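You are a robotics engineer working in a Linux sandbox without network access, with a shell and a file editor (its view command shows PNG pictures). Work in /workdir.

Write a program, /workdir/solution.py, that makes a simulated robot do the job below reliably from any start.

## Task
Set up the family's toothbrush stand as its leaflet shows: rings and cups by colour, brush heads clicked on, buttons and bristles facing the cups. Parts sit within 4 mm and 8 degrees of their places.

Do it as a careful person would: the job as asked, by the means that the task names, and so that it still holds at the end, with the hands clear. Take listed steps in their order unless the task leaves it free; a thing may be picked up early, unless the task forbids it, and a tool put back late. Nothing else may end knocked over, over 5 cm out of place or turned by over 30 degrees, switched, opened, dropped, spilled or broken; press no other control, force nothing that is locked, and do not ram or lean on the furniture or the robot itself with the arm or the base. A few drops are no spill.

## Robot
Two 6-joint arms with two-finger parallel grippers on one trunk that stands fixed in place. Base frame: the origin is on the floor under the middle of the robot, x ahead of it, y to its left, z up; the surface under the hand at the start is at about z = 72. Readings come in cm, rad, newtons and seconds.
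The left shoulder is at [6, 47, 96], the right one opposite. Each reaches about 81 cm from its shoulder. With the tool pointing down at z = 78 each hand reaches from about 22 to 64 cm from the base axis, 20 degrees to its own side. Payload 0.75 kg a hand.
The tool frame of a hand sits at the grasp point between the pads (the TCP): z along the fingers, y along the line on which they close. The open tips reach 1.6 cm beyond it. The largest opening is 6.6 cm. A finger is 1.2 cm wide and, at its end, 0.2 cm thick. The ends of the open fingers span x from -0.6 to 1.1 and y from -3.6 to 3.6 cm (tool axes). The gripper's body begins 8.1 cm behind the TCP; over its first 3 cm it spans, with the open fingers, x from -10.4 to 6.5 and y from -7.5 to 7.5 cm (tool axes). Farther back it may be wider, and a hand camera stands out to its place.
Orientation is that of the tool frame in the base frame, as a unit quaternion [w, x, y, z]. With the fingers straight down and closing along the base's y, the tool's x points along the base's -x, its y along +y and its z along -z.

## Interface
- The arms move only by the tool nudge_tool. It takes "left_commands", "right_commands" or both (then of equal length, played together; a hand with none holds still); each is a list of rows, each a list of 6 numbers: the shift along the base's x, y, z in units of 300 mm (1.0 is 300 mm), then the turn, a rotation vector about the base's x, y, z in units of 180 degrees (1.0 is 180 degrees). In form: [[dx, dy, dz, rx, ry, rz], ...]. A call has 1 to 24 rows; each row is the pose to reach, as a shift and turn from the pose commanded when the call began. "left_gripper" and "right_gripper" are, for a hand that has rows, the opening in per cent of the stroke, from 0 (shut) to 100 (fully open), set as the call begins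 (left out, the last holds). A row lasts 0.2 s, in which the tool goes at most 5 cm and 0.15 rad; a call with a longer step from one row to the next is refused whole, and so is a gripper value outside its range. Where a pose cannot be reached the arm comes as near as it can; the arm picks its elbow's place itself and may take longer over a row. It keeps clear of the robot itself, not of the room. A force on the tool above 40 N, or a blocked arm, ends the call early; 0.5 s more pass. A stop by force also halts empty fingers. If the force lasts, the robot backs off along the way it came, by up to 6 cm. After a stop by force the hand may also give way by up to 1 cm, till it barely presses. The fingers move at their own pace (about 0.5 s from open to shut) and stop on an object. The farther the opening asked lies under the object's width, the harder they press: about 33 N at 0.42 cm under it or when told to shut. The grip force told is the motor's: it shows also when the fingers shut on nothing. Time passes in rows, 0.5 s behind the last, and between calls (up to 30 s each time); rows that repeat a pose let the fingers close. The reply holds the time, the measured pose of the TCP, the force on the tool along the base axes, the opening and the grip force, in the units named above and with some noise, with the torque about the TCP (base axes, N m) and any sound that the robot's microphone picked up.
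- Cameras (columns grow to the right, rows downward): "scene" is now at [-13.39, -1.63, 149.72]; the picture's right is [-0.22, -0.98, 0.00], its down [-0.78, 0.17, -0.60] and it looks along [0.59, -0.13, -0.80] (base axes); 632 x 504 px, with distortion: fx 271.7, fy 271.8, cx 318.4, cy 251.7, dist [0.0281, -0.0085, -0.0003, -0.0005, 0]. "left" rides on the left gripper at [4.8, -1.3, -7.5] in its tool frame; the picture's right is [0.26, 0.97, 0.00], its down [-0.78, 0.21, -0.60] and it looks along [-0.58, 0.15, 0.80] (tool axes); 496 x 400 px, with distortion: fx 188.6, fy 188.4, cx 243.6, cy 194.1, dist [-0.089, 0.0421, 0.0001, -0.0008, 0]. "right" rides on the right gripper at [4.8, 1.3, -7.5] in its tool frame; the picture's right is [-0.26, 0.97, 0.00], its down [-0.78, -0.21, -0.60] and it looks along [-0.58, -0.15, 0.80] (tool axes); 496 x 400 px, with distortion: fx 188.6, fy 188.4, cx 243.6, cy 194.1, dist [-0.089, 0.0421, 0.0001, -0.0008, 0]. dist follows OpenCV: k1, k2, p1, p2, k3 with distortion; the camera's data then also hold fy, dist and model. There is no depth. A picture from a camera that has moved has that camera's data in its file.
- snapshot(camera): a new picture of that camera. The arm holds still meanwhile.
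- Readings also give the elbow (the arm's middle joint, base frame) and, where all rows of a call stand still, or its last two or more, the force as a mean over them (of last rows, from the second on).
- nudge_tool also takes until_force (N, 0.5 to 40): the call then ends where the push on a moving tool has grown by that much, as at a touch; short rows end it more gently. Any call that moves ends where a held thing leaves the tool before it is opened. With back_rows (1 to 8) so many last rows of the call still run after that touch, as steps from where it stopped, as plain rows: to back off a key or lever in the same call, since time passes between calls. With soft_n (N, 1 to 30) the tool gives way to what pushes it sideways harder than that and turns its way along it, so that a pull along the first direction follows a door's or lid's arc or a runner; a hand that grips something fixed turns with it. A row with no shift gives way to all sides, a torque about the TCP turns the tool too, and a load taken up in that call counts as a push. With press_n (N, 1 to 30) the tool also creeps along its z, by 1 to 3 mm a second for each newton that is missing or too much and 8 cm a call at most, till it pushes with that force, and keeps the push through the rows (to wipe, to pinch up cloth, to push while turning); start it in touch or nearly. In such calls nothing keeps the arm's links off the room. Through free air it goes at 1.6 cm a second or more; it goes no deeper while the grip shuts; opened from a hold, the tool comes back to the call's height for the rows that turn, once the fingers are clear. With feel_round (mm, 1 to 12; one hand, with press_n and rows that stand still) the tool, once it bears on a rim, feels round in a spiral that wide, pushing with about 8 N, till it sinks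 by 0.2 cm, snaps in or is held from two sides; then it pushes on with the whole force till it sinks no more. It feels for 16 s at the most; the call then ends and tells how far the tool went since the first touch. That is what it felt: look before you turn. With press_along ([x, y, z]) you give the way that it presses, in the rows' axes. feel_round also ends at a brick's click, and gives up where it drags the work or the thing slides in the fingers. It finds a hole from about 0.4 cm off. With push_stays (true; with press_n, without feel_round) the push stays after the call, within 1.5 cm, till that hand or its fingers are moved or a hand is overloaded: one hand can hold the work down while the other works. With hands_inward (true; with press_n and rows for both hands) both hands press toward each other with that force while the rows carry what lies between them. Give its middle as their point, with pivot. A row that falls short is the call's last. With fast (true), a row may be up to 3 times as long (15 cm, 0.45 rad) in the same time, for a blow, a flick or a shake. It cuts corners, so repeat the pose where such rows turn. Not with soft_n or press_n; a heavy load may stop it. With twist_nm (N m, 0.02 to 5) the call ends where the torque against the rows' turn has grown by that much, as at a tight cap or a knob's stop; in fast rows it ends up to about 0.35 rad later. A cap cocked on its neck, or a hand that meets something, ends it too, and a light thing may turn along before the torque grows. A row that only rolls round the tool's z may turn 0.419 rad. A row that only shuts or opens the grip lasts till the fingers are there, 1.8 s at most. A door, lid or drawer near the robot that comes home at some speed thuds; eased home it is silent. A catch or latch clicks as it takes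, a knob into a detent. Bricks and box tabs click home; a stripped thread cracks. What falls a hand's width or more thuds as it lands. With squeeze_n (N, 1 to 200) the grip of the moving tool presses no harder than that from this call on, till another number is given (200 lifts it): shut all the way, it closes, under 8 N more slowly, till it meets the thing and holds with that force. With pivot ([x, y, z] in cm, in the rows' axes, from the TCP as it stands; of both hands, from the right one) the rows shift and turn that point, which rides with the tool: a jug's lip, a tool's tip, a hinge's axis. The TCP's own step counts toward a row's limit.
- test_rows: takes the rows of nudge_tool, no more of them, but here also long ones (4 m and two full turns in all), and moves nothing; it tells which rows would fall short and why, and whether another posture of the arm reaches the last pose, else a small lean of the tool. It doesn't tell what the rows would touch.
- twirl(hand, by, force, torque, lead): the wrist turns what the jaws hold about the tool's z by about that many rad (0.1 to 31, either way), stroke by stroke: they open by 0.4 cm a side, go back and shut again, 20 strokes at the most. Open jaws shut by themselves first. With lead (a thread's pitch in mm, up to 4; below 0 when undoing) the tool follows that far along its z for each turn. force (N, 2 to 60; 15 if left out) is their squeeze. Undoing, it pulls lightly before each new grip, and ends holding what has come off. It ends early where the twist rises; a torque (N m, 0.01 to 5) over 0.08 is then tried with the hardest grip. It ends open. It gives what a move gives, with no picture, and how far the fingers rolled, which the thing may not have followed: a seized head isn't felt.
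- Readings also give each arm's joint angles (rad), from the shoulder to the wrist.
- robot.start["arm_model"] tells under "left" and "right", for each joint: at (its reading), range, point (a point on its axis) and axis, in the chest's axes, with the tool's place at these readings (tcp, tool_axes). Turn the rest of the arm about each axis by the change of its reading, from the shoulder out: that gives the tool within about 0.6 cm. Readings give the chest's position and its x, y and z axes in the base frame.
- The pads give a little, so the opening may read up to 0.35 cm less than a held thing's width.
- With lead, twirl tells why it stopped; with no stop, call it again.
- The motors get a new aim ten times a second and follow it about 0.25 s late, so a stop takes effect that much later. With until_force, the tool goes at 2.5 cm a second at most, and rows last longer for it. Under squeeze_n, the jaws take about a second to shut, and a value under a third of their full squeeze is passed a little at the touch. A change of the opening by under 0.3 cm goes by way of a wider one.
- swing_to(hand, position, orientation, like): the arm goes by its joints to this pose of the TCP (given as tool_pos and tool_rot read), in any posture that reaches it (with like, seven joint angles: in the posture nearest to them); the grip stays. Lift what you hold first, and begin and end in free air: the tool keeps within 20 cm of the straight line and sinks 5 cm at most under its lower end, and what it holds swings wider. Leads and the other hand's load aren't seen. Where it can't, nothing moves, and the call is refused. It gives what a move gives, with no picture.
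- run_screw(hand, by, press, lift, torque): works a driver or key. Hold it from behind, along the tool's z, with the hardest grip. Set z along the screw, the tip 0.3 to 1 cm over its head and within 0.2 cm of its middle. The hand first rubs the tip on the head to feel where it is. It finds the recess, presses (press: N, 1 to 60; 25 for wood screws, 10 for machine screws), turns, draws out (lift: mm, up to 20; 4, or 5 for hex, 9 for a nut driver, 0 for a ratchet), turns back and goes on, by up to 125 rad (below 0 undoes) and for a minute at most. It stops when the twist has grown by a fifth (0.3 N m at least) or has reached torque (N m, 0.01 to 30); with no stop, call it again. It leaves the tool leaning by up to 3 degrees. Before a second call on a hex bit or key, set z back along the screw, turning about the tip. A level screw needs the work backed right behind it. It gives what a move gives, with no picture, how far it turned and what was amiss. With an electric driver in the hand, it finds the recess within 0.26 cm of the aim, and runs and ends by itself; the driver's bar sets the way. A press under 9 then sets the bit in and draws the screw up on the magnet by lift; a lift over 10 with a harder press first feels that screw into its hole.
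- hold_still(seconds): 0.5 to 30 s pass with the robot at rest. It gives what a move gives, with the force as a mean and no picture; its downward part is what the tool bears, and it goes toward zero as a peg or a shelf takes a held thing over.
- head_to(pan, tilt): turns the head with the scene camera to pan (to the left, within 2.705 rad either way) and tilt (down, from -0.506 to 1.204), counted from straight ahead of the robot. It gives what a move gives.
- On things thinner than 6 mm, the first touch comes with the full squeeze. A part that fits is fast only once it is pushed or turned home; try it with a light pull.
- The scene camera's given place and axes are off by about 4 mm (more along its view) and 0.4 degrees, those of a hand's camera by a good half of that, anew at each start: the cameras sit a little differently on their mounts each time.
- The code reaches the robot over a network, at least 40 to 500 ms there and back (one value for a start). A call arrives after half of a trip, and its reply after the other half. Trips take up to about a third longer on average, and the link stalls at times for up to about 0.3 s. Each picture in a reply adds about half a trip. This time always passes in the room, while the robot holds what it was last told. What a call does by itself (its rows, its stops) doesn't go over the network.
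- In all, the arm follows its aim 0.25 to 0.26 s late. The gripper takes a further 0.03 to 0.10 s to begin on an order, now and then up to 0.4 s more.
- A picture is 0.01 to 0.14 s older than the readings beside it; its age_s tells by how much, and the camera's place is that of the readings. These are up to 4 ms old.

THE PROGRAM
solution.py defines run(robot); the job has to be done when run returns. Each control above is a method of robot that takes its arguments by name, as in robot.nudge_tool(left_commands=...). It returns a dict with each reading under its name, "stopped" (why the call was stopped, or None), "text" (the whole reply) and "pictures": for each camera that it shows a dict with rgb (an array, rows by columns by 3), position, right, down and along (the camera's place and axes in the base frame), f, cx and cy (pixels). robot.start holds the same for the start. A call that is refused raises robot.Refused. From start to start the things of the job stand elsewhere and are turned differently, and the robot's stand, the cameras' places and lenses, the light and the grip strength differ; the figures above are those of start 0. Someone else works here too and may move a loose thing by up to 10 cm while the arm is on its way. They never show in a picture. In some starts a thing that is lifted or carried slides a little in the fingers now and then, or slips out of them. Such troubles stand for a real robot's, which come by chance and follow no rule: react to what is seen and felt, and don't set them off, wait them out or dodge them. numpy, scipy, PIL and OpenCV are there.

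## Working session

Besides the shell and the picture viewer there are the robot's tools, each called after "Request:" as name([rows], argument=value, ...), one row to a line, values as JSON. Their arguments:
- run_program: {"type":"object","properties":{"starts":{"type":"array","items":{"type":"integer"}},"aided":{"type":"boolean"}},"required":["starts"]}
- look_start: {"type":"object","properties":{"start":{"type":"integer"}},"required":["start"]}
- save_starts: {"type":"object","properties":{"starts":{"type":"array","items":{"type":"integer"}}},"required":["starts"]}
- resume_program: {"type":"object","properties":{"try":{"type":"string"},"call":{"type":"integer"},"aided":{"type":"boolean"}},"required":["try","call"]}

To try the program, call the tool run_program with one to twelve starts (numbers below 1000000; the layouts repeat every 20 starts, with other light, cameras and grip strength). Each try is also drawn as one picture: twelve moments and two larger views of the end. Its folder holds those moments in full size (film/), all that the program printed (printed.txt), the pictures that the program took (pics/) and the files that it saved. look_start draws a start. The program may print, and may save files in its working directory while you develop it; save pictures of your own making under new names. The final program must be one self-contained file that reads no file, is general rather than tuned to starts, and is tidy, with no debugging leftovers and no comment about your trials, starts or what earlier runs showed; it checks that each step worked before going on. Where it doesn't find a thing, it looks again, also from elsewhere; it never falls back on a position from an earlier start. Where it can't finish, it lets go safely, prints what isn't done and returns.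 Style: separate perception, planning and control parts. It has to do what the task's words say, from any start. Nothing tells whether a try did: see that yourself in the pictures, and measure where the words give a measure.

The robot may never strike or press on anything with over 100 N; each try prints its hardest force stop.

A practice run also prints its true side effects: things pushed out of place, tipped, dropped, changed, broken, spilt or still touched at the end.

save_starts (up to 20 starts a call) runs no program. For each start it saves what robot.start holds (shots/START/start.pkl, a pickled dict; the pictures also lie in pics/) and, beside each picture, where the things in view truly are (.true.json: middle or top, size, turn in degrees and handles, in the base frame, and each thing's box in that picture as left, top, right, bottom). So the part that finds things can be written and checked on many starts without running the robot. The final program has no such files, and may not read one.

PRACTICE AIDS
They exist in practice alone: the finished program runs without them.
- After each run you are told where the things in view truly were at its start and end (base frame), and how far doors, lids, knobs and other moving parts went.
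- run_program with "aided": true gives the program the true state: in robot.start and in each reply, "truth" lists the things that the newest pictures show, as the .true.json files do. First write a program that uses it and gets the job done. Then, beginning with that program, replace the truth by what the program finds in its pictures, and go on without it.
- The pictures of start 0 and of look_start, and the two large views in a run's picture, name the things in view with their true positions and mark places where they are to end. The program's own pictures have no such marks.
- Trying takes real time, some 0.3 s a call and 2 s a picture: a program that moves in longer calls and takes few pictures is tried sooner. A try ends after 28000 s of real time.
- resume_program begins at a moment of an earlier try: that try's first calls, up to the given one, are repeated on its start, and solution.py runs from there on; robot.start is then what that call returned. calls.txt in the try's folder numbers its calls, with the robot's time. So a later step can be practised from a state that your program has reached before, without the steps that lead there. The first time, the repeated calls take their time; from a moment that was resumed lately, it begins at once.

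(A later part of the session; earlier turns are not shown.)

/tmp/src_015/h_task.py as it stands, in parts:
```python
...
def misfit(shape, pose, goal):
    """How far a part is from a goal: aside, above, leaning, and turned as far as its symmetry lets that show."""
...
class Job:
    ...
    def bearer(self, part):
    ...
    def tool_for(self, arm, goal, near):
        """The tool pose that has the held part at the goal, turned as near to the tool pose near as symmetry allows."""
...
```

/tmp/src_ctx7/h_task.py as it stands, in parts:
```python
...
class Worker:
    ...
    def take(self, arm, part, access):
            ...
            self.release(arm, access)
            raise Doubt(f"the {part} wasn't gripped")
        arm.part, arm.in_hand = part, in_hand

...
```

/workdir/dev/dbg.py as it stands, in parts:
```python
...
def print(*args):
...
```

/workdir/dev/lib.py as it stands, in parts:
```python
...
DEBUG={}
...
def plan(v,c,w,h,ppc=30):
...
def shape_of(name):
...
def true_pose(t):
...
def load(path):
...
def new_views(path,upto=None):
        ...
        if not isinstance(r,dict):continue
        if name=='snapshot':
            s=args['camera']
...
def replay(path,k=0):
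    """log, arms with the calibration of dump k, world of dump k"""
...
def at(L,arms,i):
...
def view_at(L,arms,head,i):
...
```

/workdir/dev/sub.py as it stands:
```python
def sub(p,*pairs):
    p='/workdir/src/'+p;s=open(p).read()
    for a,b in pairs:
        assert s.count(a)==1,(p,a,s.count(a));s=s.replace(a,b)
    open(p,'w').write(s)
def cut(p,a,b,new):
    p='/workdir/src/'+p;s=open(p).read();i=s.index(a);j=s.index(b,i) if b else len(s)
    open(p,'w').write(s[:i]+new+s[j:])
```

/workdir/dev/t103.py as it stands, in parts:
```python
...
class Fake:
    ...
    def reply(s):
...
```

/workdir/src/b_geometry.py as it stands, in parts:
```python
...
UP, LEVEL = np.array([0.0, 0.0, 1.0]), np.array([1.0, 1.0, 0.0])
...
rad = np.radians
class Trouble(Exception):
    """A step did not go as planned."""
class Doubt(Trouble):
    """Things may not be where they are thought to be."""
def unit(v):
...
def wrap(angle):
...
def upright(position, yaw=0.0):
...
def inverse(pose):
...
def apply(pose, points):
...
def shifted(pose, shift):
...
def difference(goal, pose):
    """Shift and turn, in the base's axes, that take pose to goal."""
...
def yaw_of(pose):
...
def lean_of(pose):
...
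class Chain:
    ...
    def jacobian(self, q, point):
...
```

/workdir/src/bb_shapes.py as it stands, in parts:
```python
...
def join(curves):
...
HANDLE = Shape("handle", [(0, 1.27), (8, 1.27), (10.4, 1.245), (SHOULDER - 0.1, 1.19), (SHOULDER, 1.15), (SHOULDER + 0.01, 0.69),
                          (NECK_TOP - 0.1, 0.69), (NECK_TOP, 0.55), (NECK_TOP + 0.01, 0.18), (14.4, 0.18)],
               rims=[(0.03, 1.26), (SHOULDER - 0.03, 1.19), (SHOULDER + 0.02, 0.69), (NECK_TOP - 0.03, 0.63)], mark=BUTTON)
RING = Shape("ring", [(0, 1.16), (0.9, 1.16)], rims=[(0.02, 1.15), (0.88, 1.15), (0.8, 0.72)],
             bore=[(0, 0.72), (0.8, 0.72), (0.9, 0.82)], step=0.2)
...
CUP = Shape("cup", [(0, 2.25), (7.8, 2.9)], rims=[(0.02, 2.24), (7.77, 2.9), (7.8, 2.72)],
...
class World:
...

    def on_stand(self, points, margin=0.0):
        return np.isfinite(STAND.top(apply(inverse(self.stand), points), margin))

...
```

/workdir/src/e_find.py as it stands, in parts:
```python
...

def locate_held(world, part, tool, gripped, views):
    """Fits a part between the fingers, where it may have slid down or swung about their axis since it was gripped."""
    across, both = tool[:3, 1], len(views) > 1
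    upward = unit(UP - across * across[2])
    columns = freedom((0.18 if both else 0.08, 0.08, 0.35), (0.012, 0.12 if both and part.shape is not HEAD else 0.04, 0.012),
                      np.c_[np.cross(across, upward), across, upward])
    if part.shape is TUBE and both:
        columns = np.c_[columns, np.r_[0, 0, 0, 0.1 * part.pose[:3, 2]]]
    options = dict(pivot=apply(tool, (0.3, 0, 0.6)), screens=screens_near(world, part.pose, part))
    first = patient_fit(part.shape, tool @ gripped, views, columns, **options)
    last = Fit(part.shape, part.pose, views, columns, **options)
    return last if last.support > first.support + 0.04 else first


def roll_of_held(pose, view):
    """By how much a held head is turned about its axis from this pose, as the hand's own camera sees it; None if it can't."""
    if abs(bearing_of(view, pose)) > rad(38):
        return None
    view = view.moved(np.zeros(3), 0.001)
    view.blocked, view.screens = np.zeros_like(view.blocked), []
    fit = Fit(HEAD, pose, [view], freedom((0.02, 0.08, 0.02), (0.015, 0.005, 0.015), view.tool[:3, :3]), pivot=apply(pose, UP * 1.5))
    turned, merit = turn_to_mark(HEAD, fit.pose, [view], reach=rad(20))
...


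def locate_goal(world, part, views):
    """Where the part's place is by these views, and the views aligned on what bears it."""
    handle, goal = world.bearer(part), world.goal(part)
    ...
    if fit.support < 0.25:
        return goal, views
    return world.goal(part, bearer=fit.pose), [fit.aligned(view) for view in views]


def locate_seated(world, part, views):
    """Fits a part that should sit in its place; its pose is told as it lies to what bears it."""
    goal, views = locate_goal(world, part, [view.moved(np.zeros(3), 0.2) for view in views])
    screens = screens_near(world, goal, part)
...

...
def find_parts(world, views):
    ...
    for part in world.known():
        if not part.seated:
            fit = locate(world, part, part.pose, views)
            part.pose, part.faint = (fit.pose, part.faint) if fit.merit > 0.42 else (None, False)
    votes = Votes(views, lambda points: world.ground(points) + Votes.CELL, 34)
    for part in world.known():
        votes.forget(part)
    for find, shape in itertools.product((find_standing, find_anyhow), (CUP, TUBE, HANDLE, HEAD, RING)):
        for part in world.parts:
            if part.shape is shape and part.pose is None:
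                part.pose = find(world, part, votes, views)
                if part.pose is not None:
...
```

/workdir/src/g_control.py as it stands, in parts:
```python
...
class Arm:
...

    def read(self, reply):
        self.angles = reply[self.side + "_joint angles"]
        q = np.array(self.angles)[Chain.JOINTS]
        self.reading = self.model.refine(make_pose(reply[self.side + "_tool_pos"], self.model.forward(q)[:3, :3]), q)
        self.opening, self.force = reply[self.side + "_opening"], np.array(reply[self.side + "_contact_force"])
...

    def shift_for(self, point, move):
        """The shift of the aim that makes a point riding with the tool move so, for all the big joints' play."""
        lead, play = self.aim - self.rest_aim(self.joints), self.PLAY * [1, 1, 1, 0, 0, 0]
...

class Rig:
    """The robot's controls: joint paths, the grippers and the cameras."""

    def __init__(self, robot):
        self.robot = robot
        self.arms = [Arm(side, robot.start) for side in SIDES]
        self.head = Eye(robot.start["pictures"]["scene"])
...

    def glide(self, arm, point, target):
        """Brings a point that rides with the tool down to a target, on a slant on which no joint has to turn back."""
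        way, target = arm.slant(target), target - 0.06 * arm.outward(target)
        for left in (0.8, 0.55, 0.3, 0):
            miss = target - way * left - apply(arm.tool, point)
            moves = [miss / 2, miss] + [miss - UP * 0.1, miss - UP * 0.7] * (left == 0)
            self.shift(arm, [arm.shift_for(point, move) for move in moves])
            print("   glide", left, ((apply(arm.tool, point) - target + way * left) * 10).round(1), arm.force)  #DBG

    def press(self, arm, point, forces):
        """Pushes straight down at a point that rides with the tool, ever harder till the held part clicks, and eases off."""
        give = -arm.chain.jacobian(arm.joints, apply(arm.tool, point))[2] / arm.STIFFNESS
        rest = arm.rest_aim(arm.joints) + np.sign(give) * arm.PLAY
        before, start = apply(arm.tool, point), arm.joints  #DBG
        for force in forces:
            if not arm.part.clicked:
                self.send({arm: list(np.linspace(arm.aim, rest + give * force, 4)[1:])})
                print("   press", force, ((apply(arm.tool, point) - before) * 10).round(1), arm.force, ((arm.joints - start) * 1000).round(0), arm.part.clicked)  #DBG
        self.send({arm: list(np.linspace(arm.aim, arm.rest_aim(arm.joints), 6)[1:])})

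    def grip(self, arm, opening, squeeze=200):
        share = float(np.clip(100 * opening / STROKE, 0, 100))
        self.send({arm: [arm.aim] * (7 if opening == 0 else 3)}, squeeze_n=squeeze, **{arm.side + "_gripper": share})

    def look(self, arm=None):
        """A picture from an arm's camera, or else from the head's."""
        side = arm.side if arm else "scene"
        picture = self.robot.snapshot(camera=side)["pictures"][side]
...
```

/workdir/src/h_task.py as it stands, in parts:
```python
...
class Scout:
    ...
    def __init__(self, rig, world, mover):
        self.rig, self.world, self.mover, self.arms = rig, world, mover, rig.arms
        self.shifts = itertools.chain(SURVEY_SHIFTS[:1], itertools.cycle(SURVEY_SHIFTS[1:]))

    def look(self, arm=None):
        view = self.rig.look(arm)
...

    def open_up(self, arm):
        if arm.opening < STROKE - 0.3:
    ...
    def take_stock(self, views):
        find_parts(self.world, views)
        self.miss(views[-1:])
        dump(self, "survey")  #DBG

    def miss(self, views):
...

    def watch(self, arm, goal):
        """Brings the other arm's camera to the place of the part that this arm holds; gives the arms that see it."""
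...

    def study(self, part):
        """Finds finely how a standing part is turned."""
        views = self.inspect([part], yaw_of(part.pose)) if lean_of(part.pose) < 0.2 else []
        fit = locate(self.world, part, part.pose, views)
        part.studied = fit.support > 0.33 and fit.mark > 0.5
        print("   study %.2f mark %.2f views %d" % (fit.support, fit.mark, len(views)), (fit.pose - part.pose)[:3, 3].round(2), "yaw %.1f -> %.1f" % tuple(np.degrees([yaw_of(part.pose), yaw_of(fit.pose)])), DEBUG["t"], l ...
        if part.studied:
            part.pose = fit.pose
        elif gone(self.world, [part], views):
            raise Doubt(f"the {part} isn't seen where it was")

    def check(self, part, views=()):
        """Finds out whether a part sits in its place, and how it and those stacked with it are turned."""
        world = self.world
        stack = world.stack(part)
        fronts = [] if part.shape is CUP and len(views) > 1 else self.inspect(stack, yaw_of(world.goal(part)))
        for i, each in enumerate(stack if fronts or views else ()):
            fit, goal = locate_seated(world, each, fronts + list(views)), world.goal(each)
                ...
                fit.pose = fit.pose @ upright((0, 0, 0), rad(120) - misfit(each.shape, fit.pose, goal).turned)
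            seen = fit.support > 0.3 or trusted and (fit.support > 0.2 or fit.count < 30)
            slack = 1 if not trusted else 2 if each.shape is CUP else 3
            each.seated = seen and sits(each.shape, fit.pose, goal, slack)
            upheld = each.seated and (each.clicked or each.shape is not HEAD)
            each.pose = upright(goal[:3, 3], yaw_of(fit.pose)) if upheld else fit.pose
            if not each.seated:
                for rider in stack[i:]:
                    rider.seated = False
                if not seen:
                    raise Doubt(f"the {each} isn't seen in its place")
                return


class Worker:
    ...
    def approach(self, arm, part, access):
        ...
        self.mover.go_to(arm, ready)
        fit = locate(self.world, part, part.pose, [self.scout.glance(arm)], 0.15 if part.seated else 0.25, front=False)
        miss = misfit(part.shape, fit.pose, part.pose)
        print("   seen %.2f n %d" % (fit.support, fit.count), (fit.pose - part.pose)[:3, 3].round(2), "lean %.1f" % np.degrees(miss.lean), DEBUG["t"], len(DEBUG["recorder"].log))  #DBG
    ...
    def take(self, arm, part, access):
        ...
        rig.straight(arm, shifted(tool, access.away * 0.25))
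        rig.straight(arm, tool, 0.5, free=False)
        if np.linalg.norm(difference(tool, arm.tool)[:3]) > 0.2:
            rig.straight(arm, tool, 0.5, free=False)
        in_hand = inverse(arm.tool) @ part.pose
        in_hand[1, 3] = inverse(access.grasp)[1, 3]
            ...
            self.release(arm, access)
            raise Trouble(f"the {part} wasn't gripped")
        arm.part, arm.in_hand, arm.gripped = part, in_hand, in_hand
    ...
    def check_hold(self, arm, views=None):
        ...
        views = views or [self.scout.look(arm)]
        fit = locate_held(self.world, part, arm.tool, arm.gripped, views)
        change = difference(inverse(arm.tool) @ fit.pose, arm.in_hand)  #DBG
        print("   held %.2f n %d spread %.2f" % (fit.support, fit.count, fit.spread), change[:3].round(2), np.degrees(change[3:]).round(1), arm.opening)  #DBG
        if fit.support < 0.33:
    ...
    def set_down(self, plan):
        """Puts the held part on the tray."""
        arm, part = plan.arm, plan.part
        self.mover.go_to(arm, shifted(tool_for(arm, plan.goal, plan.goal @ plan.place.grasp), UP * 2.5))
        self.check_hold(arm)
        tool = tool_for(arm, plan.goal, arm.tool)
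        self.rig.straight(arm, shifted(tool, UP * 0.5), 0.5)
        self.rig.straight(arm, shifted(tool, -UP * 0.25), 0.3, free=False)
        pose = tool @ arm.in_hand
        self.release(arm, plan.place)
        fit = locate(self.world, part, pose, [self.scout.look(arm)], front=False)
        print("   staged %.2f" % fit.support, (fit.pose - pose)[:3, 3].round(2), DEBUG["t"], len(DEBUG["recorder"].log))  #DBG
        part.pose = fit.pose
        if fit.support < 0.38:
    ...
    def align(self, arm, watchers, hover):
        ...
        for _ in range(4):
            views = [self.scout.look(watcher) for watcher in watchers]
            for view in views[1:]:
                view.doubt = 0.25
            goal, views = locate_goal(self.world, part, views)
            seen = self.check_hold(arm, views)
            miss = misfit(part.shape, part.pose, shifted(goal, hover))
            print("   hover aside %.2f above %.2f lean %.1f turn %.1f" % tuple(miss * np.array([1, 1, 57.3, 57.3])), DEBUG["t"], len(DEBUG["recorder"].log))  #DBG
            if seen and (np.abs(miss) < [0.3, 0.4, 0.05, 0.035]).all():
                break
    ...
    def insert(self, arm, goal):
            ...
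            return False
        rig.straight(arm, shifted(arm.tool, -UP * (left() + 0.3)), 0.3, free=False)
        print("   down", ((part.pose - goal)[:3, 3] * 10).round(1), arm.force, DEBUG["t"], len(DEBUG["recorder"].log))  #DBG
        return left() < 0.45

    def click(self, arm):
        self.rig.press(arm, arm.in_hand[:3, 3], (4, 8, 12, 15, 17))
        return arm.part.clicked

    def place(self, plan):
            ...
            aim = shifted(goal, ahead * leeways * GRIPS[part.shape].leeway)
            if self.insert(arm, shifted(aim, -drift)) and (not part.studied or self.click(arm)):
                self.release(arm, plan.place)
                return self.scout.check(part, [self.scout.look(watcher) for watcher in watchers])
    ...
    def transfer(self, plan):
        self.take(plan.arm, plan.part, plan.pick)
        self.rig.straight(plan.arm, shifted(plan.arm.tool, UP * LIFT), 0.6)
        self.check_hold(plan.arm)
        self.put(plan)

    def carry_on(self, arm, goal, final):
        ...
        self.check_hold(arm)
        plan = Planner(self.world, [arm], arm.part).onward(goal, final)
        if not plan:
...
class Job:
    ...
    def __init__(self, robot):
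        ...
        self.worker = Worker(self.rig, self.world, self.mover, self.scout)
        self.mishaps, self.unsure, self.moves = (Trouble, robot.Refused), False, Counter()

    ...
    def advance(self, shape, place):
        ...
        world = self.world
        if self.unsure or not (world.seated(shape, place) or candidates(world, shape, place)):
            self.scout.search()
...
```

```bash
cd /workdir; sed -n 1,140p src/c_camera.py; grep -n "class Trouble" -A8 src/*.py; grep -B1 -A12 "has moved" runs/020_start34/log.txt | cut -c1-150 | head -60
```

```text
# ======================================================================================
# Perception: cameras and their calibration
# ======================================================================================

TINTS = ("unseen",) + COLOURS + ("orange", "wood", "pale", "mat", "other")


def sample(image, pixels, method=cv2.INTER_LINEAR):
    grid = np.asarray(pixels, np.float32)
    flat = grid.reshape(-1, 2)
    padded = np.zeros((len(flat) // 512 + 1, 512, 2), np.float32)
    padded.reshape(-1, 2)[:len(flat)] = flat
    values = cv2.remap(image, padded, None, method, borderMode=cv2.BORDER_REPLICATE)
    return values.reshape(padded.size // 2, -1)[:len(flat)].reshape(grid.shape[:-1] + image.shape[2:])


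def given_pose(picture):
    axes = np.array([picture["right"], picture["down"], picture["along"]], float).T
    return make_pose(picture["position"], Rotation.from_matrix(axes).as_matrix())


class Eye:
    """A camera and the errors of its given pose: its seat and, on an arm, the joints' zeros and the base's place."""

    def __init__(self, picture, model=None, tool=None):
        self.model, self.gain = model, np.ones(3)
        self.mount = inverse(tool) @ given_pose(picture) if model else None
        self.spread = np.repeat([0.15, 0.004, 0.04, 0.04, 0.4] if model else [0.4, 0.007], 3)
        self.correct(np.zeros(len(self.spread)))

    def correct(self, errors):
        self.errors, self.zeros = errors, errors[6:12]
        self.chain = self.model.moved(errors[12:]) if self.model else None
        self.seat = self.mount @ twist(errors[:6]) if self.model else None


class View:
    """One picture, with its lens model and its corrected pose."""

    def __init__(self, picture, eye, joints=None, opening=None):
        self.rgb = np.ascontiguousarray(picture["rgb"], np.uint8)
        self.eye, self.opening, self.given = eye, opening, given_pose(picture)
        self.focal = picture["f"]
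        self.matrix = np.array([[picture["f"], 0, picture["cx"]],
                                [0, picture.get("fy", picture["f"]), picture["cy"]], [0, 0, 1.0]])
        self.distortion = np.array(picture.get("dist", np.zeros(5)), float)
        self.joints = eye.model.refine(self.given @ inverse(eye.mount), joints) if eye.model else None
        self.features, self.screens = None, []
        self.doubt = 0.03 if eye.chain else 0.15
        self.update()

    def update(self):
        eye = self.eye
        if eye.chain:
            self.tool = eye.chain.forward(self.joints + eye.zeros)
            self.pose = self.tool @ eye.seat
        else:
            self.pose = self.given @ twist(eye.errors)
        self.position = self.pose[:3, 3]

    def moved(self, shift, doubt):
        view = copy.copy(self)
        view.pose, view.position, view.doubt = shifted(self.pose, shift), self.position + shift, doubt
        return view

    def sensitivity(self):
        """How the camera shifts and turns with each of its eye's errors."""
        seat = np.kron(np.eye(2), self.pose[:3, :3])
        if not self.eye.chain:
            return seat
        return np.hstack([seat, self.eye.chain.jacobian(self.joints + self.eye.zeros, self.position), np.eye(6, 3)])

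    def project(self, points):
        """Pixels of points; those behind or far beside the camera land outside the picture."""
        local = (np.asarray(points) - self.position) @ self.pose[:3, :3]
        depth = np.maximum(local[..., 2], 1e-3)
        x, y = np.clip(local[..., 0] / depth, -3, 3), np.clip(local[..., 1] / depth, -3, 3)
        k1, k2, p1, p2, k3 = self.distortion
        r2 = x * x + y * y
        near = np.minimum(r2, 3.5)
        gain = 1 + near * (k1 + near * (k2 + near * k3))
        u = x * gain + 2 * p1 * x * y + p2 * (r2 + 2 * x * x)
        v = y * gain + p1 * (r2 + 2 * y * y) + 2 * p2 * x * y
        return np.stack([self.matrix[0, 0] * u + self.matrix[0, 2], self.matrix[1, 1] * v + self.matrix[1, 2]], -1)

    def local_rays(self, pixels):
        pixels = np.asarray(pixels, float).reshape(-1, 1, 2)
        flat = cv2.undistortPointsIter(pixels, self.matrix, self.distortion, None, None, (3, 25, 1e-8))
        return unit(np.c_[flat.reshape(-1, 2), np.ones(len(pixels))])

    def rays(self, pixels):
        return self.local_rays(pixels) @ self.pose[:3, :3].T

    def on_level(self, pixels, z):
        rays = self.rays(pixels)
        return self.position + rays * ((z - self.position[2]) / np.minimum(rays[:, 2:], -1e-3))

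    def shows(self, pixels):
        """Which pixels lie in the picture and clear of the camera's own fingers."""
        height, width = self.rgb.shape[:2]
        u, v = np.rint(pixels[..., 0]).astype(int), np.rint(pixels[..., 1]).astype(int)
        inside = (u >= 2) & (v >= 2) & (u < width - 2) & (v < height - 2)
        return inside & ~self.blocked[np.clip(v, 0, height - 1), np.clip(u, 0, width - 1)]

    def sees(self, points, screens=()):
        seen = self.shows(self.project(points))
        for screen in self.screens + list(screens):
            if seen.any():
                seen[seen] = ~screen.hides(points[seen], self.position)
        return seen

    @cached_property
    def balanced(self):
        return self.rgb * self.eye.gain.astype(np.float32)

    @cached_property
    def tints(self):
        """For each pixel, its index in TINTS."""
        smooth = cv2.GaussianBlur(self.balanced, (0, 0), 0.6)
        hue, saturation, value = cv2.split(cv2.cvtColor(smooth / 255, cv2.COLOR_RGB2HSV))
        warm = smooth[..., 0] > 0.95 * smooth[..., 2]
        rules = {"unseen": self.blocked | (value < 0.13),
                 "blue": (hue > 195) & (hue < 240) & (saturation > 0.26),
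                 "pink": ((hue > 305) | (hue < 10)) & (saturation > 0.2),
                 "green": (hue > 90) & (hue < 170) & (saturation > 0.22),
                 "yellow": (hue < 68) & ((hue > 39) & (saturation > 0.4) | (hue > 34) & (saturation > 0.72)),
                 "orange": (hue < 32) & (saturation > 0.62),
                 "wood": (hue > 18) & (hue < 50) & (saturation > np.where(value > 0.72, 0.17, 0.27)),
                 "pale": (saturation < 0.27) & (value > 0.36) & (warm | (value > 0.66)),
                 "mat": (saturation < 0.18) & (value > 0.28) & ~warm,
                 "other": np.ones_like(warm)}
        tints = np.select([rules[name] for name in TINTS], range(len(TINTS))).astype(np.uint8)
        tints[[0, -1]] = tints[:, [0, -1]] = 0
        return tints

    def tints_at(self, points):
        return sample(self.tints, self.project(points), cv2.INTER_NEAREST)

src/b_geometry.py:12:class Trouble(Exception):
src/b_geometry.py-13-    """A step did not go as planned."""
src/b_geometry.py-14-
src/b_geometry.py-15-
src/b_geometry.py-16-class Doubt(Trouble):
src/b_geometry.py-17-    """Things may not be where they are thought to be."""
src/b_geometry.py-18-
src/b_geometry.py-19-
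src/b_geometry.py-20-def unit(v):
   seen 0.74 n 78 [0.09 0.07 0.43] lean 24.2 509.5 244
Setback: the pink ring has moved.
   at 509.5 244
pink ring 1 left final 1.0 h162 t16 h-50 t35 509.5 244
   presence riB:9/4
   presence riB:8/5
   seen 0.68 n 82 [-0.09 -0.16 -0.34] lean 24.4 528.3 253
Setback: the pink ring has moved.
   at 528.3 253
pink ring 1 left staged 5.2 h-0 t0 h-170 t0 528.3 253
   presence riB:9/2
   presence riB:9/4
   seen 0.80 n 78 [0.12 0.13 0.32] lean 21.6 555.7 262
Setback: the pink ring has moved.
   at 555.7 262
pink ring 1 left final 0.6 h161 t16 h-50 t35 555.7 262
   presence riB:9/4
   presence riB:8/4
   seen 0.61 n 83 [-0.14 -0.14 -0.33] lean 21.6 574.5 271
Setback: the pink ring has moved.
   at 574.5 271
pink ring 1 left staged 5.1 h0 t0 h-170 t0 574.5 271
   presence riB:10/4
   presence riB:9/4
   seen 0.79 n 78 [0.12 0.15 0.34] lean 23.1 602.3 280
Setback: the pink ring has moved.
   at 602.3 280
pink ring 1 left final 1.0 h162 t17 h-50 t35 602.3 280
   presence riB:9/4
   presence riB:9/4
   seen 0.68 n 82 [ 0.03 -0.19 -0.12] lean 22.2 621.5 289
Setback: the pink ring has moved.
   at 621.5 289
pink ring 1 left final 6.7 h160 t14 h-30 t15 621.5 289
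   presence riB:9/4
   presence riB:8/2
   seen 0.65 n 82 [ 0.02  0.05 -0.  ] lean 0.1 639.4 297
   at grasp [-0.3  0.3  0.3]
   gripped 2.27 2.32 [-1.2  0.6  0.4] 300
   held 0.60 n 59 spread 0.08 [-0.09  0.09  0.21] [ 0.1 -2.2 -0.1] 2.27
   held 0.57 n 59 spread 0.08 [ 0.04 -0.   -0.06] [-0.3  1.6  0.1] 2.27
   goal fit 0.48 n 321 spread 0.09 [-0.13  0.15 -0.14] [array([-0.  ,  0.01, -0.  ]), array([-0.1 , -0.36,  0.06])]
   held 0.39 n 93 spread 0.04 [-0.12  0.02  0.21] [ 0.  -0.8 -0. ] 2.27
   hover aside 0.40 above -0.48 lean 0.7 turn 0.0 683.1 314
```

```bash
cd /workdir; python3 - <<'E'
exec(open('/workdir/dev/sub.py').read())
# --- control
cut('g_control.py','\n    def shift_for(','\n\nclass Rig','')
cut('g_control.py','    def glide(','    def grip(','''    def glide(self, arm, point, target):
        """Brings a point that rides with the tool down to a target, unless something holds it back.

        It comes in on a slant, on which no joint has to turn back.
        """
        way, target = arm.slant(target), target - 0.1 * arm.outward(target)
        for left in (0.75, 0.5, 0.25, 0):
            miss = target - way * left - apply(arm.tool, point)
            self.shift(arm, [miss / 2, miss] + [miss + way * 0.1, miss + way * 0.1 - UP * 0.6] * (left == 0))
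            print("   glide", left, ((apply(arm.tool, point) - target + way * left) * 10).round(1), arm.force)  #DBG
            if np.linalg.norm(target - way * left - apply(arm.tool, point)) > 1.25:
                break

    def presses(self, arm, point, forces):
        """Pushes straight down at a point that rides with the tool, and yields each of the forces once it is reached."""
        give = -arm.chain.jacobian(arm.joints, apply(arm.tool, point))[2] / arm.STIFFNESS
        rest = arm.rest_aim(arm.joints) + np.sign(give) * arm.PLAY
        before, start = apply(arm.tool, point), arm.joints  #DBG
        for force in forces:
            self.send({arm: list(np.linspace(arm.aim, rest + give * force, 4)[1:])})
            print("   press", force, ((apply(arm.tool, point) - before) * 10).round(1), arm.force, ((arm.joints - start) * 1000).round(0), arm.part.clicked)  #DBG
            yield force

    def ease_off(self, arm):
        self.send({arm: list(np.linspace(arm.aim, arm.rest_aim(arm.joints), 6)[1:])})

''')
sub('g_control.py',
('''        self.robot = robot
        self.arms =''','''        self.robot, self.thud = robot, False
        self.arms ='''),
('''    def read(self, reply):
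        for arm in self.arms:
            arm.read(reply)''','''    def read(self, reply):
        self.thud |= "thud" in str(reply.get("heard"))
        for arm in self.arms:
            arm.read(reply)'''))
# --- world
sub('bb_shapes.py',
('''    def on_stand(self, points, margin=0.0):''','''    def unseat(self, part):
        """Takes back that a part, and what sits on it, is in its place."""
        stack = self.stack(part)
        for each in stack[stack.index(part):]:
            each.seated = False

    def on_stand(self, points, margin=0.0):'''))
# --- finding
sub('e_find.py',
('''        if not part.seated:
            fit = locate(world, part, part.pose, views)
            part.pose, part.faint = (fit.pose, part.faint) if fit.merit > 0.42 else (None, False)
''','''        fit = locate(world, part, part.pose, views)
        print("  again", part, part.seated, "%.2f mark %.2f n %d" % (fit.support, fit.mark, fit.count))  #DBG
        if part.seated and fit.count > 60 and fit.support < 0.22:
            world.unseat(part)
        if not part.seated and fit.merit > 0.42 + 0.08 * world.on_stand(part.pose[:3, 3]):
            part.pose = fit.pose
        elif not part.seated:
            part.pose, part.faint, part.clicked = None, False, False
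'''),
('''    """Where the part's place is by these views, and the views aligned on what bears it."""''',
 '''    """Where the part's place is by these views, the views aligned on what bears it, and whether that may be there at all."""'''),
('''        return goal, views
    return world.goal(part, bearer=fit.pose), [fit.aligned(view) for view in views]''',
'''        return goal, views, not handle or fit.support > 0.2 or fit.count < 60
    return world.goal(part, bearer=fit.pose), [fit.aligned(view) for view in views], True'''),
('''    goal, views = locate_goal(world, part, [view.moved''','''    goal, views, _ = locate_goal(world, part, [view.moved'''),
('''    first = patient_fit(part.shape, tool @ gripped, views, columns, **options)
    last = Fit(part.shape, part.pose, views, columns, **options)
    return last if last.support > first.support + 0.04 else first
''','''    first = patient_fit(part.shape, tool @ gripped, views, columns, **options)
    slides = (0, 1, 2, 3, 4.2) if part.shape in (HANDLE, TUBE) and lean_of(part.pose) < 0.6 else (0,)
    others = [Fit(part.shape, shifted(part.pose, -slide * part.pose[:3, 2]), views, columns, **options) for slide in slides]
    best = max(others, key=lambda fit: fit.support + 0.01 * (fit is others[0]))
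    best.lead = best.support - first.support
    return best if best.lead > 0.05 else first
'''))
E
grep -n "class Stand" -B3 src/bb_shapes.py | head; cat dev/t106.py | head -30; cat dev/t98.py | head -40
```

```text
146-    return 1.8 * blue / max(np.percentile(blue, 96), 0.05) - 0.15
147-
148-
149:class Stand:
import re,glob,sys,numpy as np
S={}
for run in sys.argv[1:]:
  for f in sorted(glob.glob('runs/%s_start*/log.txt'%run)):
    L=open(f).read().split('\n');last='';n=0;out=[];seq=0
    for i,l in enumerate(L):
        if not l.startswith(' ') and not l.startswith('Setback') and not l.startswith('STOP'): last=l;n+=1;seq=0
        if l.startswith('   glide'): seq=99
        if l.startswith('   held'):
            seq+=1
            a,b=[np.array([float(v) for v in x.split()]) for x in re.findall(r'\[(.*?)\]',l)]
            s=float(l.split()[1]);k=[k for k in('handle','head','tube','cup','ring') if k in last][0]
            if seq<50:
                S.setdefault((k,min(seq,3)),[]).append(s)
                if np.linalg.norm(a)>.55 or np.linalg.norm(b)>5.5 or s<.35: out.append('#%d %s/%d s%.2f d%.1f r%.0f'%(n,k[:2],seq,s,np.linalg.norm(a),np.linalg.norm(b)))
    print(f[5:16].replace('_start',':').ljust(7),'; '.join(out[:9]))
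for k in sorted(S):print(k,len(S[k]),np.percentile(S[k],[0,5,25,50,75]).round(2))
exec(open('/workdir/dev/lib.py').read())
exec([l for l in open('/workdir/dev/dbg.py').read().split('\n\n\n') if l.startswith('def angles')][0])
def world_at(run,call):
    D=pickle.load(open(run+'/dumps.pkl','rb'));k=max(i for i,d in enumerate(D) if d['call']<=call);L,arms,head,w=replay(run,k);at(L,arms,call-1)
    for p,c in zip(w.parts,D[k]['clicked']):p.clicked=c
    if '019' in run:w.tray_size=w.tray_size+.25
    return L,arms,head,w
if __name__=='__main__':
  for run,call,place in (('0',351,2),('11',383,3),('11',439,3),('14',341,0),('14',248,1),('19',407,3)):
    L,arms,head,w=world_at('runs/019_start'+run,call);P=candidates(w,RING,place);t=time.time()
    for k in range(2):
        plan=plan_step(w,list(arms.values()),P,w.goal(P[0],place));tool=plan.part.pose@plan.pick.grasp;E=w.tray_edge()
        print(run,'inside %.2f lean %.0f'%(w.inside_tray(P[0].middle),np.degrees(lean_of(P[0].pose))),plan.part,plan.arm.side,plan.final,'%.1f'%plan.cost,angles(tool),'open %.1f edge gap %.2f'%(plan.pick.opening,(Hand(shifted(tool,-UP*.15),plan.pick.opening).distance(E[:,:3])-E[:,3]).min()),'%.0fs'%(time.time()-t))
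        plan.part.misses.append(tool)
```

```bash
cd /workdir; python3 - <<'E'
exec(open('/workdir/dev/sub.py').read())
cut('e_find.py','def locate_held(','def roll_of_held(','''def locate_held(world, part, tool, gripped, views):
    """Fits a part between the fingers, where it may have slid down or swung about their axis since it was gripped.

    Also tells whether it plainly lies otherwise than it did then.
    """
    across, both = tool[:3, 1], len(views) > 1
    upward = unit(UP - across * across[2])
    columns = freedom((0.18 if both else 0.08, 0.08, 0.35), (0.012, 0.12 if both and part.shape is not HEAD else 0.04, 0.012),
                      np.c_[np.cross(across, upward), across, upward])
    if part.shape is TUBE and both:
        columns = np.c_[columns, np.r_[0, 0, 0, 0.1 * part.pose[:3, 2]]]
    options = dict(pivot=apply(tool, (0.3, 0, 0.6)), screens=screens_near(world, part.pose, part))
    first = patient_fit(part.shape, tool @ gripped, views, columns, **options)
    slides = (0, 1, 2, 3, 4.2) if part.shape in (HANDLE, TUBE) and lean_of(part.pose) < 0.6 else (0,)
    others = [Fit(part.shape, shifted(part.pose, -slide * part.pose[:3, 2]), views, columns, **options) for slide in slides]
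    best = max(others, key=lambda fit: fit.support + 0.015 * (fit is others[0]))
    DEBUG["slides"] = [first] + others  #DBG
    return best if best.support > first.support + 0.04 else first, both and best.support > first.support + 0.08


''')
E
cat > dev/t107.py <<'E'
exec(open('/workdir/dev/lib.py').read())
for run in sys.argv[1:]:
    run='runs/'+run
    D=pickle.load(open(run+'/dumps.pkl','rb'));L,arms,head,w=replay(run,0)
    seen=0;i=60
    while i<len(L)-1:
        i+=1
        name,args,r=L[i]
        if name!='snapshot' or args['camera']=='scene':continue
        at(L,arms,i);a=arms[args['camera']]
        if not 2.0<a.opening<3.1:continue
        T=r.get('truth') or []
        if isinstance(T,dict):T=T.get('things',[])
        c=[t for t in T if ('handle' in t['name'] or 'tube' in t['name']) and np.linalg.norm(np.array(t['centre'])-a.tool[:3,3])<4 ]
        if not c:continue
        t=c[0];sh=shape_of(t['name'])
        if sh is HANDLE and abs(a.opening-2.45)>.2: continue
        k=max(j for j,d in enumerate(D) if d['call']<=i)
        for p,(pose,place,seated) in zip(w.parts,D[k]['parts']):p.pose,p.place,p.seated=pose,place,seated
        P=[p for p in w.known() if p.shape is sh and not p.seated]
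        part=min(P,key=lambda p:np.linalg.norm(p.middle-a.tool[:3,3]))
        V=[view_at(L,arms,head,i)];tool=V[0].tool
        if L[i+1][0]=='snapshot' and L[i+1][1]['camera'] not in('scene',args['camera']):
            v=view_at(L,arms,head,i+1);v.doubt=.25;v.screens=a.screens(True);V.append(v);i+=1
        seen+=1
        if seen%2 and len(V)==1 and seen>3: pass
        pose=true_pose(t);g=inverse(tool)@pose
        # centre between the fingers
        ax=apply(pose,UP*(tool[2,3]-pose[2,3]));pose=shifted(pose,-tool[:3,1]*((ax-tool[:3,3])@tool[:3,1]))
        ref=patient_fit(sh,pose,V,freedom(.2,.02));ref=Fit(sh,ref.pose,V,freedom(.1,.01))
        out=[]
        for s in (0,.7,1.5,2.5,3.5):
            part.pose=shifted(ref.pose,UP*s);t0=time.time()
            f,slid=locate_held(w,part,tool,inverse(tool)@part.pose,V);S=DEBUG['slides']
            out.append('%.1f%s(%+.2f)'%((f.pose-ref.pose)[2,3],'*'*slid,max(x.support for x in S[2:])-S[0].support))
        print(run[5:],i,sh.kind,len(V),'h %.1f'%(tool[2,3]-ref.pose[2,3]),'ref %.2f n %d dz %.1f'%(ref.support,ref.count,(ref.pose-pose)[2,3]),' '.join(out),'%.1fs'%(time.time()-t0),flush=True)
E
export OMP_NUM_THREADS=1 OPENBLAS_NUM_THREADS=1; (timeout 500 python3 dev/t107.py 017_start0 > /tmp/a.txt 2>&1 &  timeout 500 python3 dev/t107.py 015_start2 > /tmp/b.txt 2>&1; wait); cat /tmp/a.txt /tmp/b.txt | cut -c1-170
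```

```text
017_start0 62 handle 2 h 10.8 ref 0.58 n 285 dz -0.2 -0.0(-0.20) -0.0*(+0.16) 0.2*(+0.16) 0.2*(+0.18) 0.5*(+0.08) 0.2s
015_start2 85 handle 1 h 6.7 ref 0.56 n 125 dz 0.1 -0.0(-0.20) -0.0(+0.00) -0.7(+0.11) -0.6(+0.15) -0.7(+0.15) 0.1s
015_start2 93 handle 2 h 6.7 ref 0.47 n 285 dz 0.2 0.0(-0.13) 0.0(-0.00) 0.0(+0.01) 0.0*(+0.17) 0.0*(+0.14) 0.2s
015_start2 118 handle 1 h 6.6 ref 0.57 n 125 dz 0.2 0.0(-0.20) 0.5(-0.09) 0.5(+0.11) 0.5(+0.06) 3.8(+0.02) 0.1s
015_start2 127 handle 2 h 6.5 ref 0.52 n 271 dz 0.2 0.0(-0.16) 0.2(+0.04) 0.0(+0.01) -0.0*(+0.20) 0.0*(+0.23) 0.2s
015_start2 154 handle 1 h 8.1 ref 0.57 n 143 dz 0.2 0.0(-0.16) -0.0(+0.09) 0.5(+0.16) 0.5(+0.16) 0.5(+0.17) 0.1s
015_start2 164 handle 2 h 8.2 ref 0.49 n 287 dz 0.2 -0.0(-0.10) -0.0*(+0.10) 1.6(+0.04) 2.6(+0.02) 0.1*(+0.14) 0.2s
```

```bash
cd /workdir; python3 - <<'E'
exec(open('/workdir/dev/sub.py').read())
sub('h_task.py',
('''        self.shifts = itertools.chain(SURVEY_SHIFTS[:1], itertools.cycle(SURVEY_SHIFTS[1:]))
''','''        self.shifts = itertools.chain(SURVEY_SHIFTS[:1], itertools.cycle(SURVEY_SHIFTS[1:]))
        self.surveyed = []
'''),
('''    def open_up(self, arm):''','''    def looks(self, arms):
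        """Views from some arms; how they lie to the first one is only roughly known."""
        views = [self.look(arm) for arm in arms]
        for view in views[1:]:
            view.doubt = 0.25
        return views

    def open_up(self, arm):'''),
('''        self.miss(views[-1:])
''','''        self.miss(views[-1:])
        self.surveyed, self.rig.thud = views, False
'''),
('''    def watch(self, arm, goal):''','''    def pinpoint(self, arm, part):
        """Fits a part before the hand.  How a ring leans is not told by one view against all the others."""
        view = self.glance(arm)
        fit = locate(self.world, part, part.pose, [view], 0.15 if part.seated else 0.25, front=False)
        if part.shape is RING and misfit(RING, fit.pose, part.pose).lean > 0.25 and fit.support > 0.25:
            self.surveyed.append(view)
            return locate(self.world, part, part.pose, self.surveyed)
        return fit

    def watch(self, arm, goal):'''),
('''        fit = locate(self.world, part, part.pose, [self.scout.glance(arm)], 0.15 if part.seated else 0.25, front=False)
''','''        fit = self.scout.pinpoint(arm, part)
'''),
('''            seen = fit.support > 0.3 or trusted and (fit.support > 0.2 or fit.count < 30)
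''','''            seen = fit.merit > 0.38 or trusted and (fit.merit > 0.3 or fit.count < 30)
'''),
('''        for i, each in enumerate(stack if fronts or views else ()):''','''        for each in stack if fronts or views else ():'''),
('''            each.seated = seen and sits(each.shape, fit.pose, goal, slack)
            upheld = each.seated and (each.clicked or each.shape is not HEAD)
            each.pose = upright(goal[:3, 3], yaw_of(fit.pose)) if upheld else fit.pose
            if not each.seated:
                for rider in stack[i:]:
                    rider.seated = False
                if not seen:
''','''            each.seated = seen and sits(each.shape, fit.pose, goal, slack)
            upheld = each.seated and (each.clicked or each.shape is not HEAD)
            each.pose = upright(goal[:3, 3], yaw_of(fit.pose)) if upheld else fit.pose
            if not each.seated:
                world.unseat(each)
                if not seen:
'''),
('''        rig.straight(arm, tool, 0.5, free=False)
        if np.linalg.norm(difference(tool, arm.tool)[:3]) > 0.2:
            rig.straight(arm, tool, 0.5, free=False)
''','''        for near_enough in (0, 0.2, 0.35):
            if np.linalg.norm(difference(tool, arm.tool)[:3]) > near_enough:
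                rig.straight(arm, tool, 0.5, free=False)
'''),
('''            raise Trouble(f"the {part} wasn't gripped")''','''            raise Doubt(f"the {part} wasn't gripped")'''),
('''        fit = locate_held(self.world, part, arm.tool, arm.gripped, views)
''','''        fit, slid = locate_held(self.world, part, arm.tool, arm.gripped, views)
'''),
('''np.degrees(change[3:]).round(1), arm.opening)  #DBG''','''np.degrees(change[3:]).round(1), arm.opening, "slid" * slid, " ".join("%.2f" % f.support for f in DEBUG["slides"]))  #DBG'''),
('''        part.pose = fit.pose
        if part.shape is HEAD and (roll''','''        part.pose = fit.pose
        if slid:
            arm.gripped = inverse(arm.tool) @ fit.pose
        if part.shape is HEAD and (roll'''),
('''        self.check_hold(arm)
        tool = tool_for(arm, plan.goal, arm.tool)
''','''        tippy = part.shape not in (RING, CUP) and lean_of(plan.goal) < 0.1
        self.check_hold(arm, self.scout.looks(self.scout.watch(arm, plan.goal) if tippy else [arm]))
        tool = tool_for(arm, plan.goal, arm.tool)
'''),
('''            views = [self.scout.look(watcher) for watcher in watchers]
            for view in views[1:]:
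                view.doubt = 0.25
            goal, views = locate_goal(self.world, part, views)
''','''            goal, views, borne = locate_goal(self.world, part, self.scout.looks(watchers))
'''),
('''            if seen and (np.abs(miss) < [0.3, 0.4, 0.05, 0.035]).all():''','''            if seen and borne and (np.abs(miss) < [0.3, 0.4, 0.05, 0.035]).all():'''),
('''        if not seen:
            raise Trouble(f"the {part} isn't seen in the hand")
        return goal
''','''        if not borne:
            self.world.unseat(self.world.bearer(part))
            raise Doubt(f"the handle for the {part} isn't seen in its place")
        if not seen:
            raise Trouble(f"the {part} isn't seen in the hand")
        if miss.aside > 0.7 or miss.above > 0.8:
            raise Trouble(f"the {part} can't be brought over its place")
        return goal
'''),
('''        rig.straight(arm, shifted(arm.tool, -UP * (left() + 0.3)), 0.3, free=False)
''','''        if left() > -0.3 and not part.clicked:
            rig.straight(arm, shifted(arm.tool, -UP * (left() + 0.3)), 0.3, free=False)
'''),
('''    def click(self, arm):
        self.rig.press(arm, arm.in_hand[:3, 3], (4, 8, 12, 15, 17))
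        return arm.part.clicked
''','''    def click(self, arm, goal):
        """Presses the held head ever harder till it clicks; tells whether it gave as it does on the handle's shaft."""
        part, astray = arm.part, False
        for force in self.rig.presses(arm, arm.in_hand[:3, 3], () if part.clicked else (4, 8, 12, 15, 18, 22)):
            sunk = goal[2, 3] - part.pose[2, 3]
            astray = force <= 8 and sunk > 1.0 or force == 8 and sunk < 0.1
            if part.clicked or astray:
                break
        self.rig.ease_off(arm)
        return part.clicked or not astray
'''),
('''(not part.studied or self.click(arm)):''','''(not part.studied or self.click(arm, goal)):'''),
('''        self.take(plan.arm, plan.part, plan.pick)
        self.rig.straight(plan.arm, shifted(plan.arm.tool, UP * LIFT), 0.6)
        self.check_hold(plan.arm)
        self.put(plan)
''','''        arm, part = plan.arm, plan.part
        self.take(arm, part, plan.pick)
        level, width = part.pose[2, 3], arm.opening
        self.rig.straight(arm, shifted(arm.tool, UP * LIFT), 0.6)
        self.check_hold(arm)
        if part.shape is HANDLE and arm.opening < width - 0.5:
            self.rig.straight(arm, shifted(arm.tool, UP * (level - part.pose[2, 3])), 0.4, free=False)
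            self.release(arm, plan.pick)
            raise Doubt(f"the {part} slid down to its neck")
        self.put(plan)
'''),
('''.onward(goal, final)''','''.onward(goal, final and self.world.has_place(arm.part.shape, arm.part.place))'''),
('''                self.click(arm)
        finally''','''                self.click(arm, self.world.goal(part))
        finally'''),
('''(Trouble, robot.Refused)''','''(Trouble, robot.Refused, np.linalg.LinAlgError)'''),
('''        if self.unsure or not (world''','''        if self.unsure or self.rig.thud or not (world'''),
)
cut('h_task.py','    def study(','    def check(','''    def study(self, part):
        """Finds finely how a standing part is turned, going round it if its front isn't where it seemed to be."""
        front = yaw_of(part.pose)
        for _ in range(3 if lean_of(part.pose) < 0.2 else 0):
            views = self.inspect([part], front)
            fit = locate(self.world, part, part.pose, views)
            print("   study %.2f mark %.2f views %d" % (fit.support, fit.mark, len(views)), (fit.pose - part.pose)[:3, 3].round(2), "yaw %.1f -> %.1f" % tuple(np.degrees([yaw_of(part.pose), yaw_of(fit.pose)])), DEBUG["t"], len(DEBUG["recorder"].log))  #DBG
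            if fit.support < 0.33 and gone(self.world, [part], views):
                raise Doubt(f"the {part} isn't seen where it was")
            shown = fit.support > 0.33 and fit.mark > 0.4
            part.pose = fit.pose if shown else part.pose
            part.studied = shown and abs(wrap(yaw_of(fit.pose) - front)) < rad(30)
            if part.studied:
                return
            front = yaw_of(fit.pose) if shown else front + rad(120)

''')
E
grep -n "heard" -r runs/020_start35/calls.txt | head -3; grep -h SOUND runs/0[12]*/log.txt | sort | uniq -c | sort -rn | head -20
```

```text
     59    SOUND snap
     10    SOUND thud
```

```bash
cd /workdir; for f in $(grep -l "slipped out\|thud" runs/0[12]*/log.txt); do echo "== $f"; grep -n -B7 -A1 "slipped out" $f | cut -c1-140 | head -24; done 2>/dev/null | head -120
```

```text
== runs/019_start19/log.txt
== runs/020_start23/log.txt
== runs/020_start29/log.txt
== runs/020_start31/log.txt
== runs/020_start32/log.txt
== runs/020_start35/log.txt
== runs/020_start37/log.txt
== runs/020_start38/log.txt
```

```bash
cd /workdir; for f in runs/020_start35/log.txt runs/020_start37/log.txt; do echo "== $f"; grep -n -B12 -A6 "thud" $f | cut -c1-140 | head -48; done; grep -l "slip" runs/*/printed.txt runs/*/log.txt 2>/dev/null | head -20
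```

```text
== runs/020_start35/log.txt
28-   glide 0.8 [0.6 2.  1. ] [ 5.8 -4.   1.5]
29-   glide 0.55 [ 1.1 -1.   0.3] [-9.1  7.2 -0.5]
30-   glide 0.3 [-0.4  0.6  1. ] [ 6.6 -5.6  0. ]
31-   glide 0 [ 1.9  1.4 -9.5] [ 5.7 -3.   0.1]
32-   down [4.4 1.6 0. ] [0.4 0.1 1. ] 142.2 68
33-   goal fit 0.46 n 1098 spread 0.09 [0.01 0.13 0.11] [array([-0.  , -0.06,  0.1 ]), array([ 0.05,  0.09, -0.05]), array([-0.04, -0.05,  0
34-   seat handle 0.53 mark 0.86 n 626 fronts 2 aside 0.07 above -0.24 lean 0.4 turn 0.8 166.4 81
35-handle 2 left final 8.2 h-43 t50 h-30 t50 166.4 81
36-   seen 0.63 n 176 [-0.04  0.23  0.04] lean 0.5 187.0 92
37-   at grasp [ 0.2  1.3 -0.7]
38-   gripped 2.45 2.5 [-0.1  1.7 -1.3] 95
39-   held 0.51 n 100 spread 0.06 [ 0.12  0.2  -0.05] [-0.5  1.2  0.6] 1.23
40:   SOUND thud
41-STOP stopped in row 9 (left hand): the held thing left the tool; the commanded pose is now the measured one []
42-Setback: the arm was stopped: stopped in row 9 (left hand): the held thing left the tool; the commanded pose is now the measured one.
43-   at 209.0 101
44-  cand handle 0.35 sup 0.29 mark 0.02 n 1307 lean 0 [81.  34.5 71.7]
45-  cand handle 0.30 sup 0.17 mark 0.11 n 1341 lean 2 [80.7 31.9 71.9]
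46-  cand handle 0.29 sup 0.22 mark 0.29 n 1334 lean 1 [81.  27.8 71.7]
== runs/020_start37/log.txt
195-  cand handle 0.32 sup 0.15 mark 0.01 n 1137 lean 89 [ 81.7 -18.4  73.2]
196-  cand handle 0.31 sup 0.05 mark 0.05 n 1003 lean 90 [19.1 29.1 73.8]
197-  cand handle 0.31 sup 0.03 mark 0.00 n 1052 lean 96 [19.3 41.8 74.4]
198-  cand handle 0.30 sup 0.28 mark 0.55 n 1111 lean 91 [ 82.  -25.9  73.5]
199-  cand handle 0.30 sup 0.03 mark 0.01 n 1194 lean 94 [ 18.7 -44.4  74.3]
200-  cand handle 0.29 sup 0.49 mark 0.00 n 1254 lean 77 [66.1  9.2 73.2]
201-handle 3 left staged 13.0 h-35 t38 h0 t42F 859.5 432
202-   seen 0.55 n 193 [-0.27  0.25 -0.02] lean 1.3 892.6 440
203-   at grasp [-1.1 -0.5 -1.4]
204-   gripped 2.56 2.5 [-5.3 -6.  -2. ] 443
205-   held 0.31 n 117 spread 0.07 [ 0.18 -0.17  0.13] [0.8 2.2 0.7] 2.5
206-   held 0.52 n 121 spread 0.07 [ 0.26 -0.08  0.09] [1.1 2.2 0.9] 2.49
207:   SOUND thud
208-   staged 0.03 [-0.05  0.04 -0.01] 930.9 456
209-Setback: the handle isn't seen where it was put.
210-   at 930.9 456
211-  cand handle 0.32 sup 0.07 mark 0.00 n 1012 lean 1 [81.1 52.6 72.2]
212-  cand handle 0.30 sup 0.06 mark 0.58 n 966 lean 0 [ 20.3 -57.1  72.3]
213-  cand handle 0.28 sup 0.16 mark 0.03 n 1338 lean 1 [80.7 -3.3 72.3]
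```

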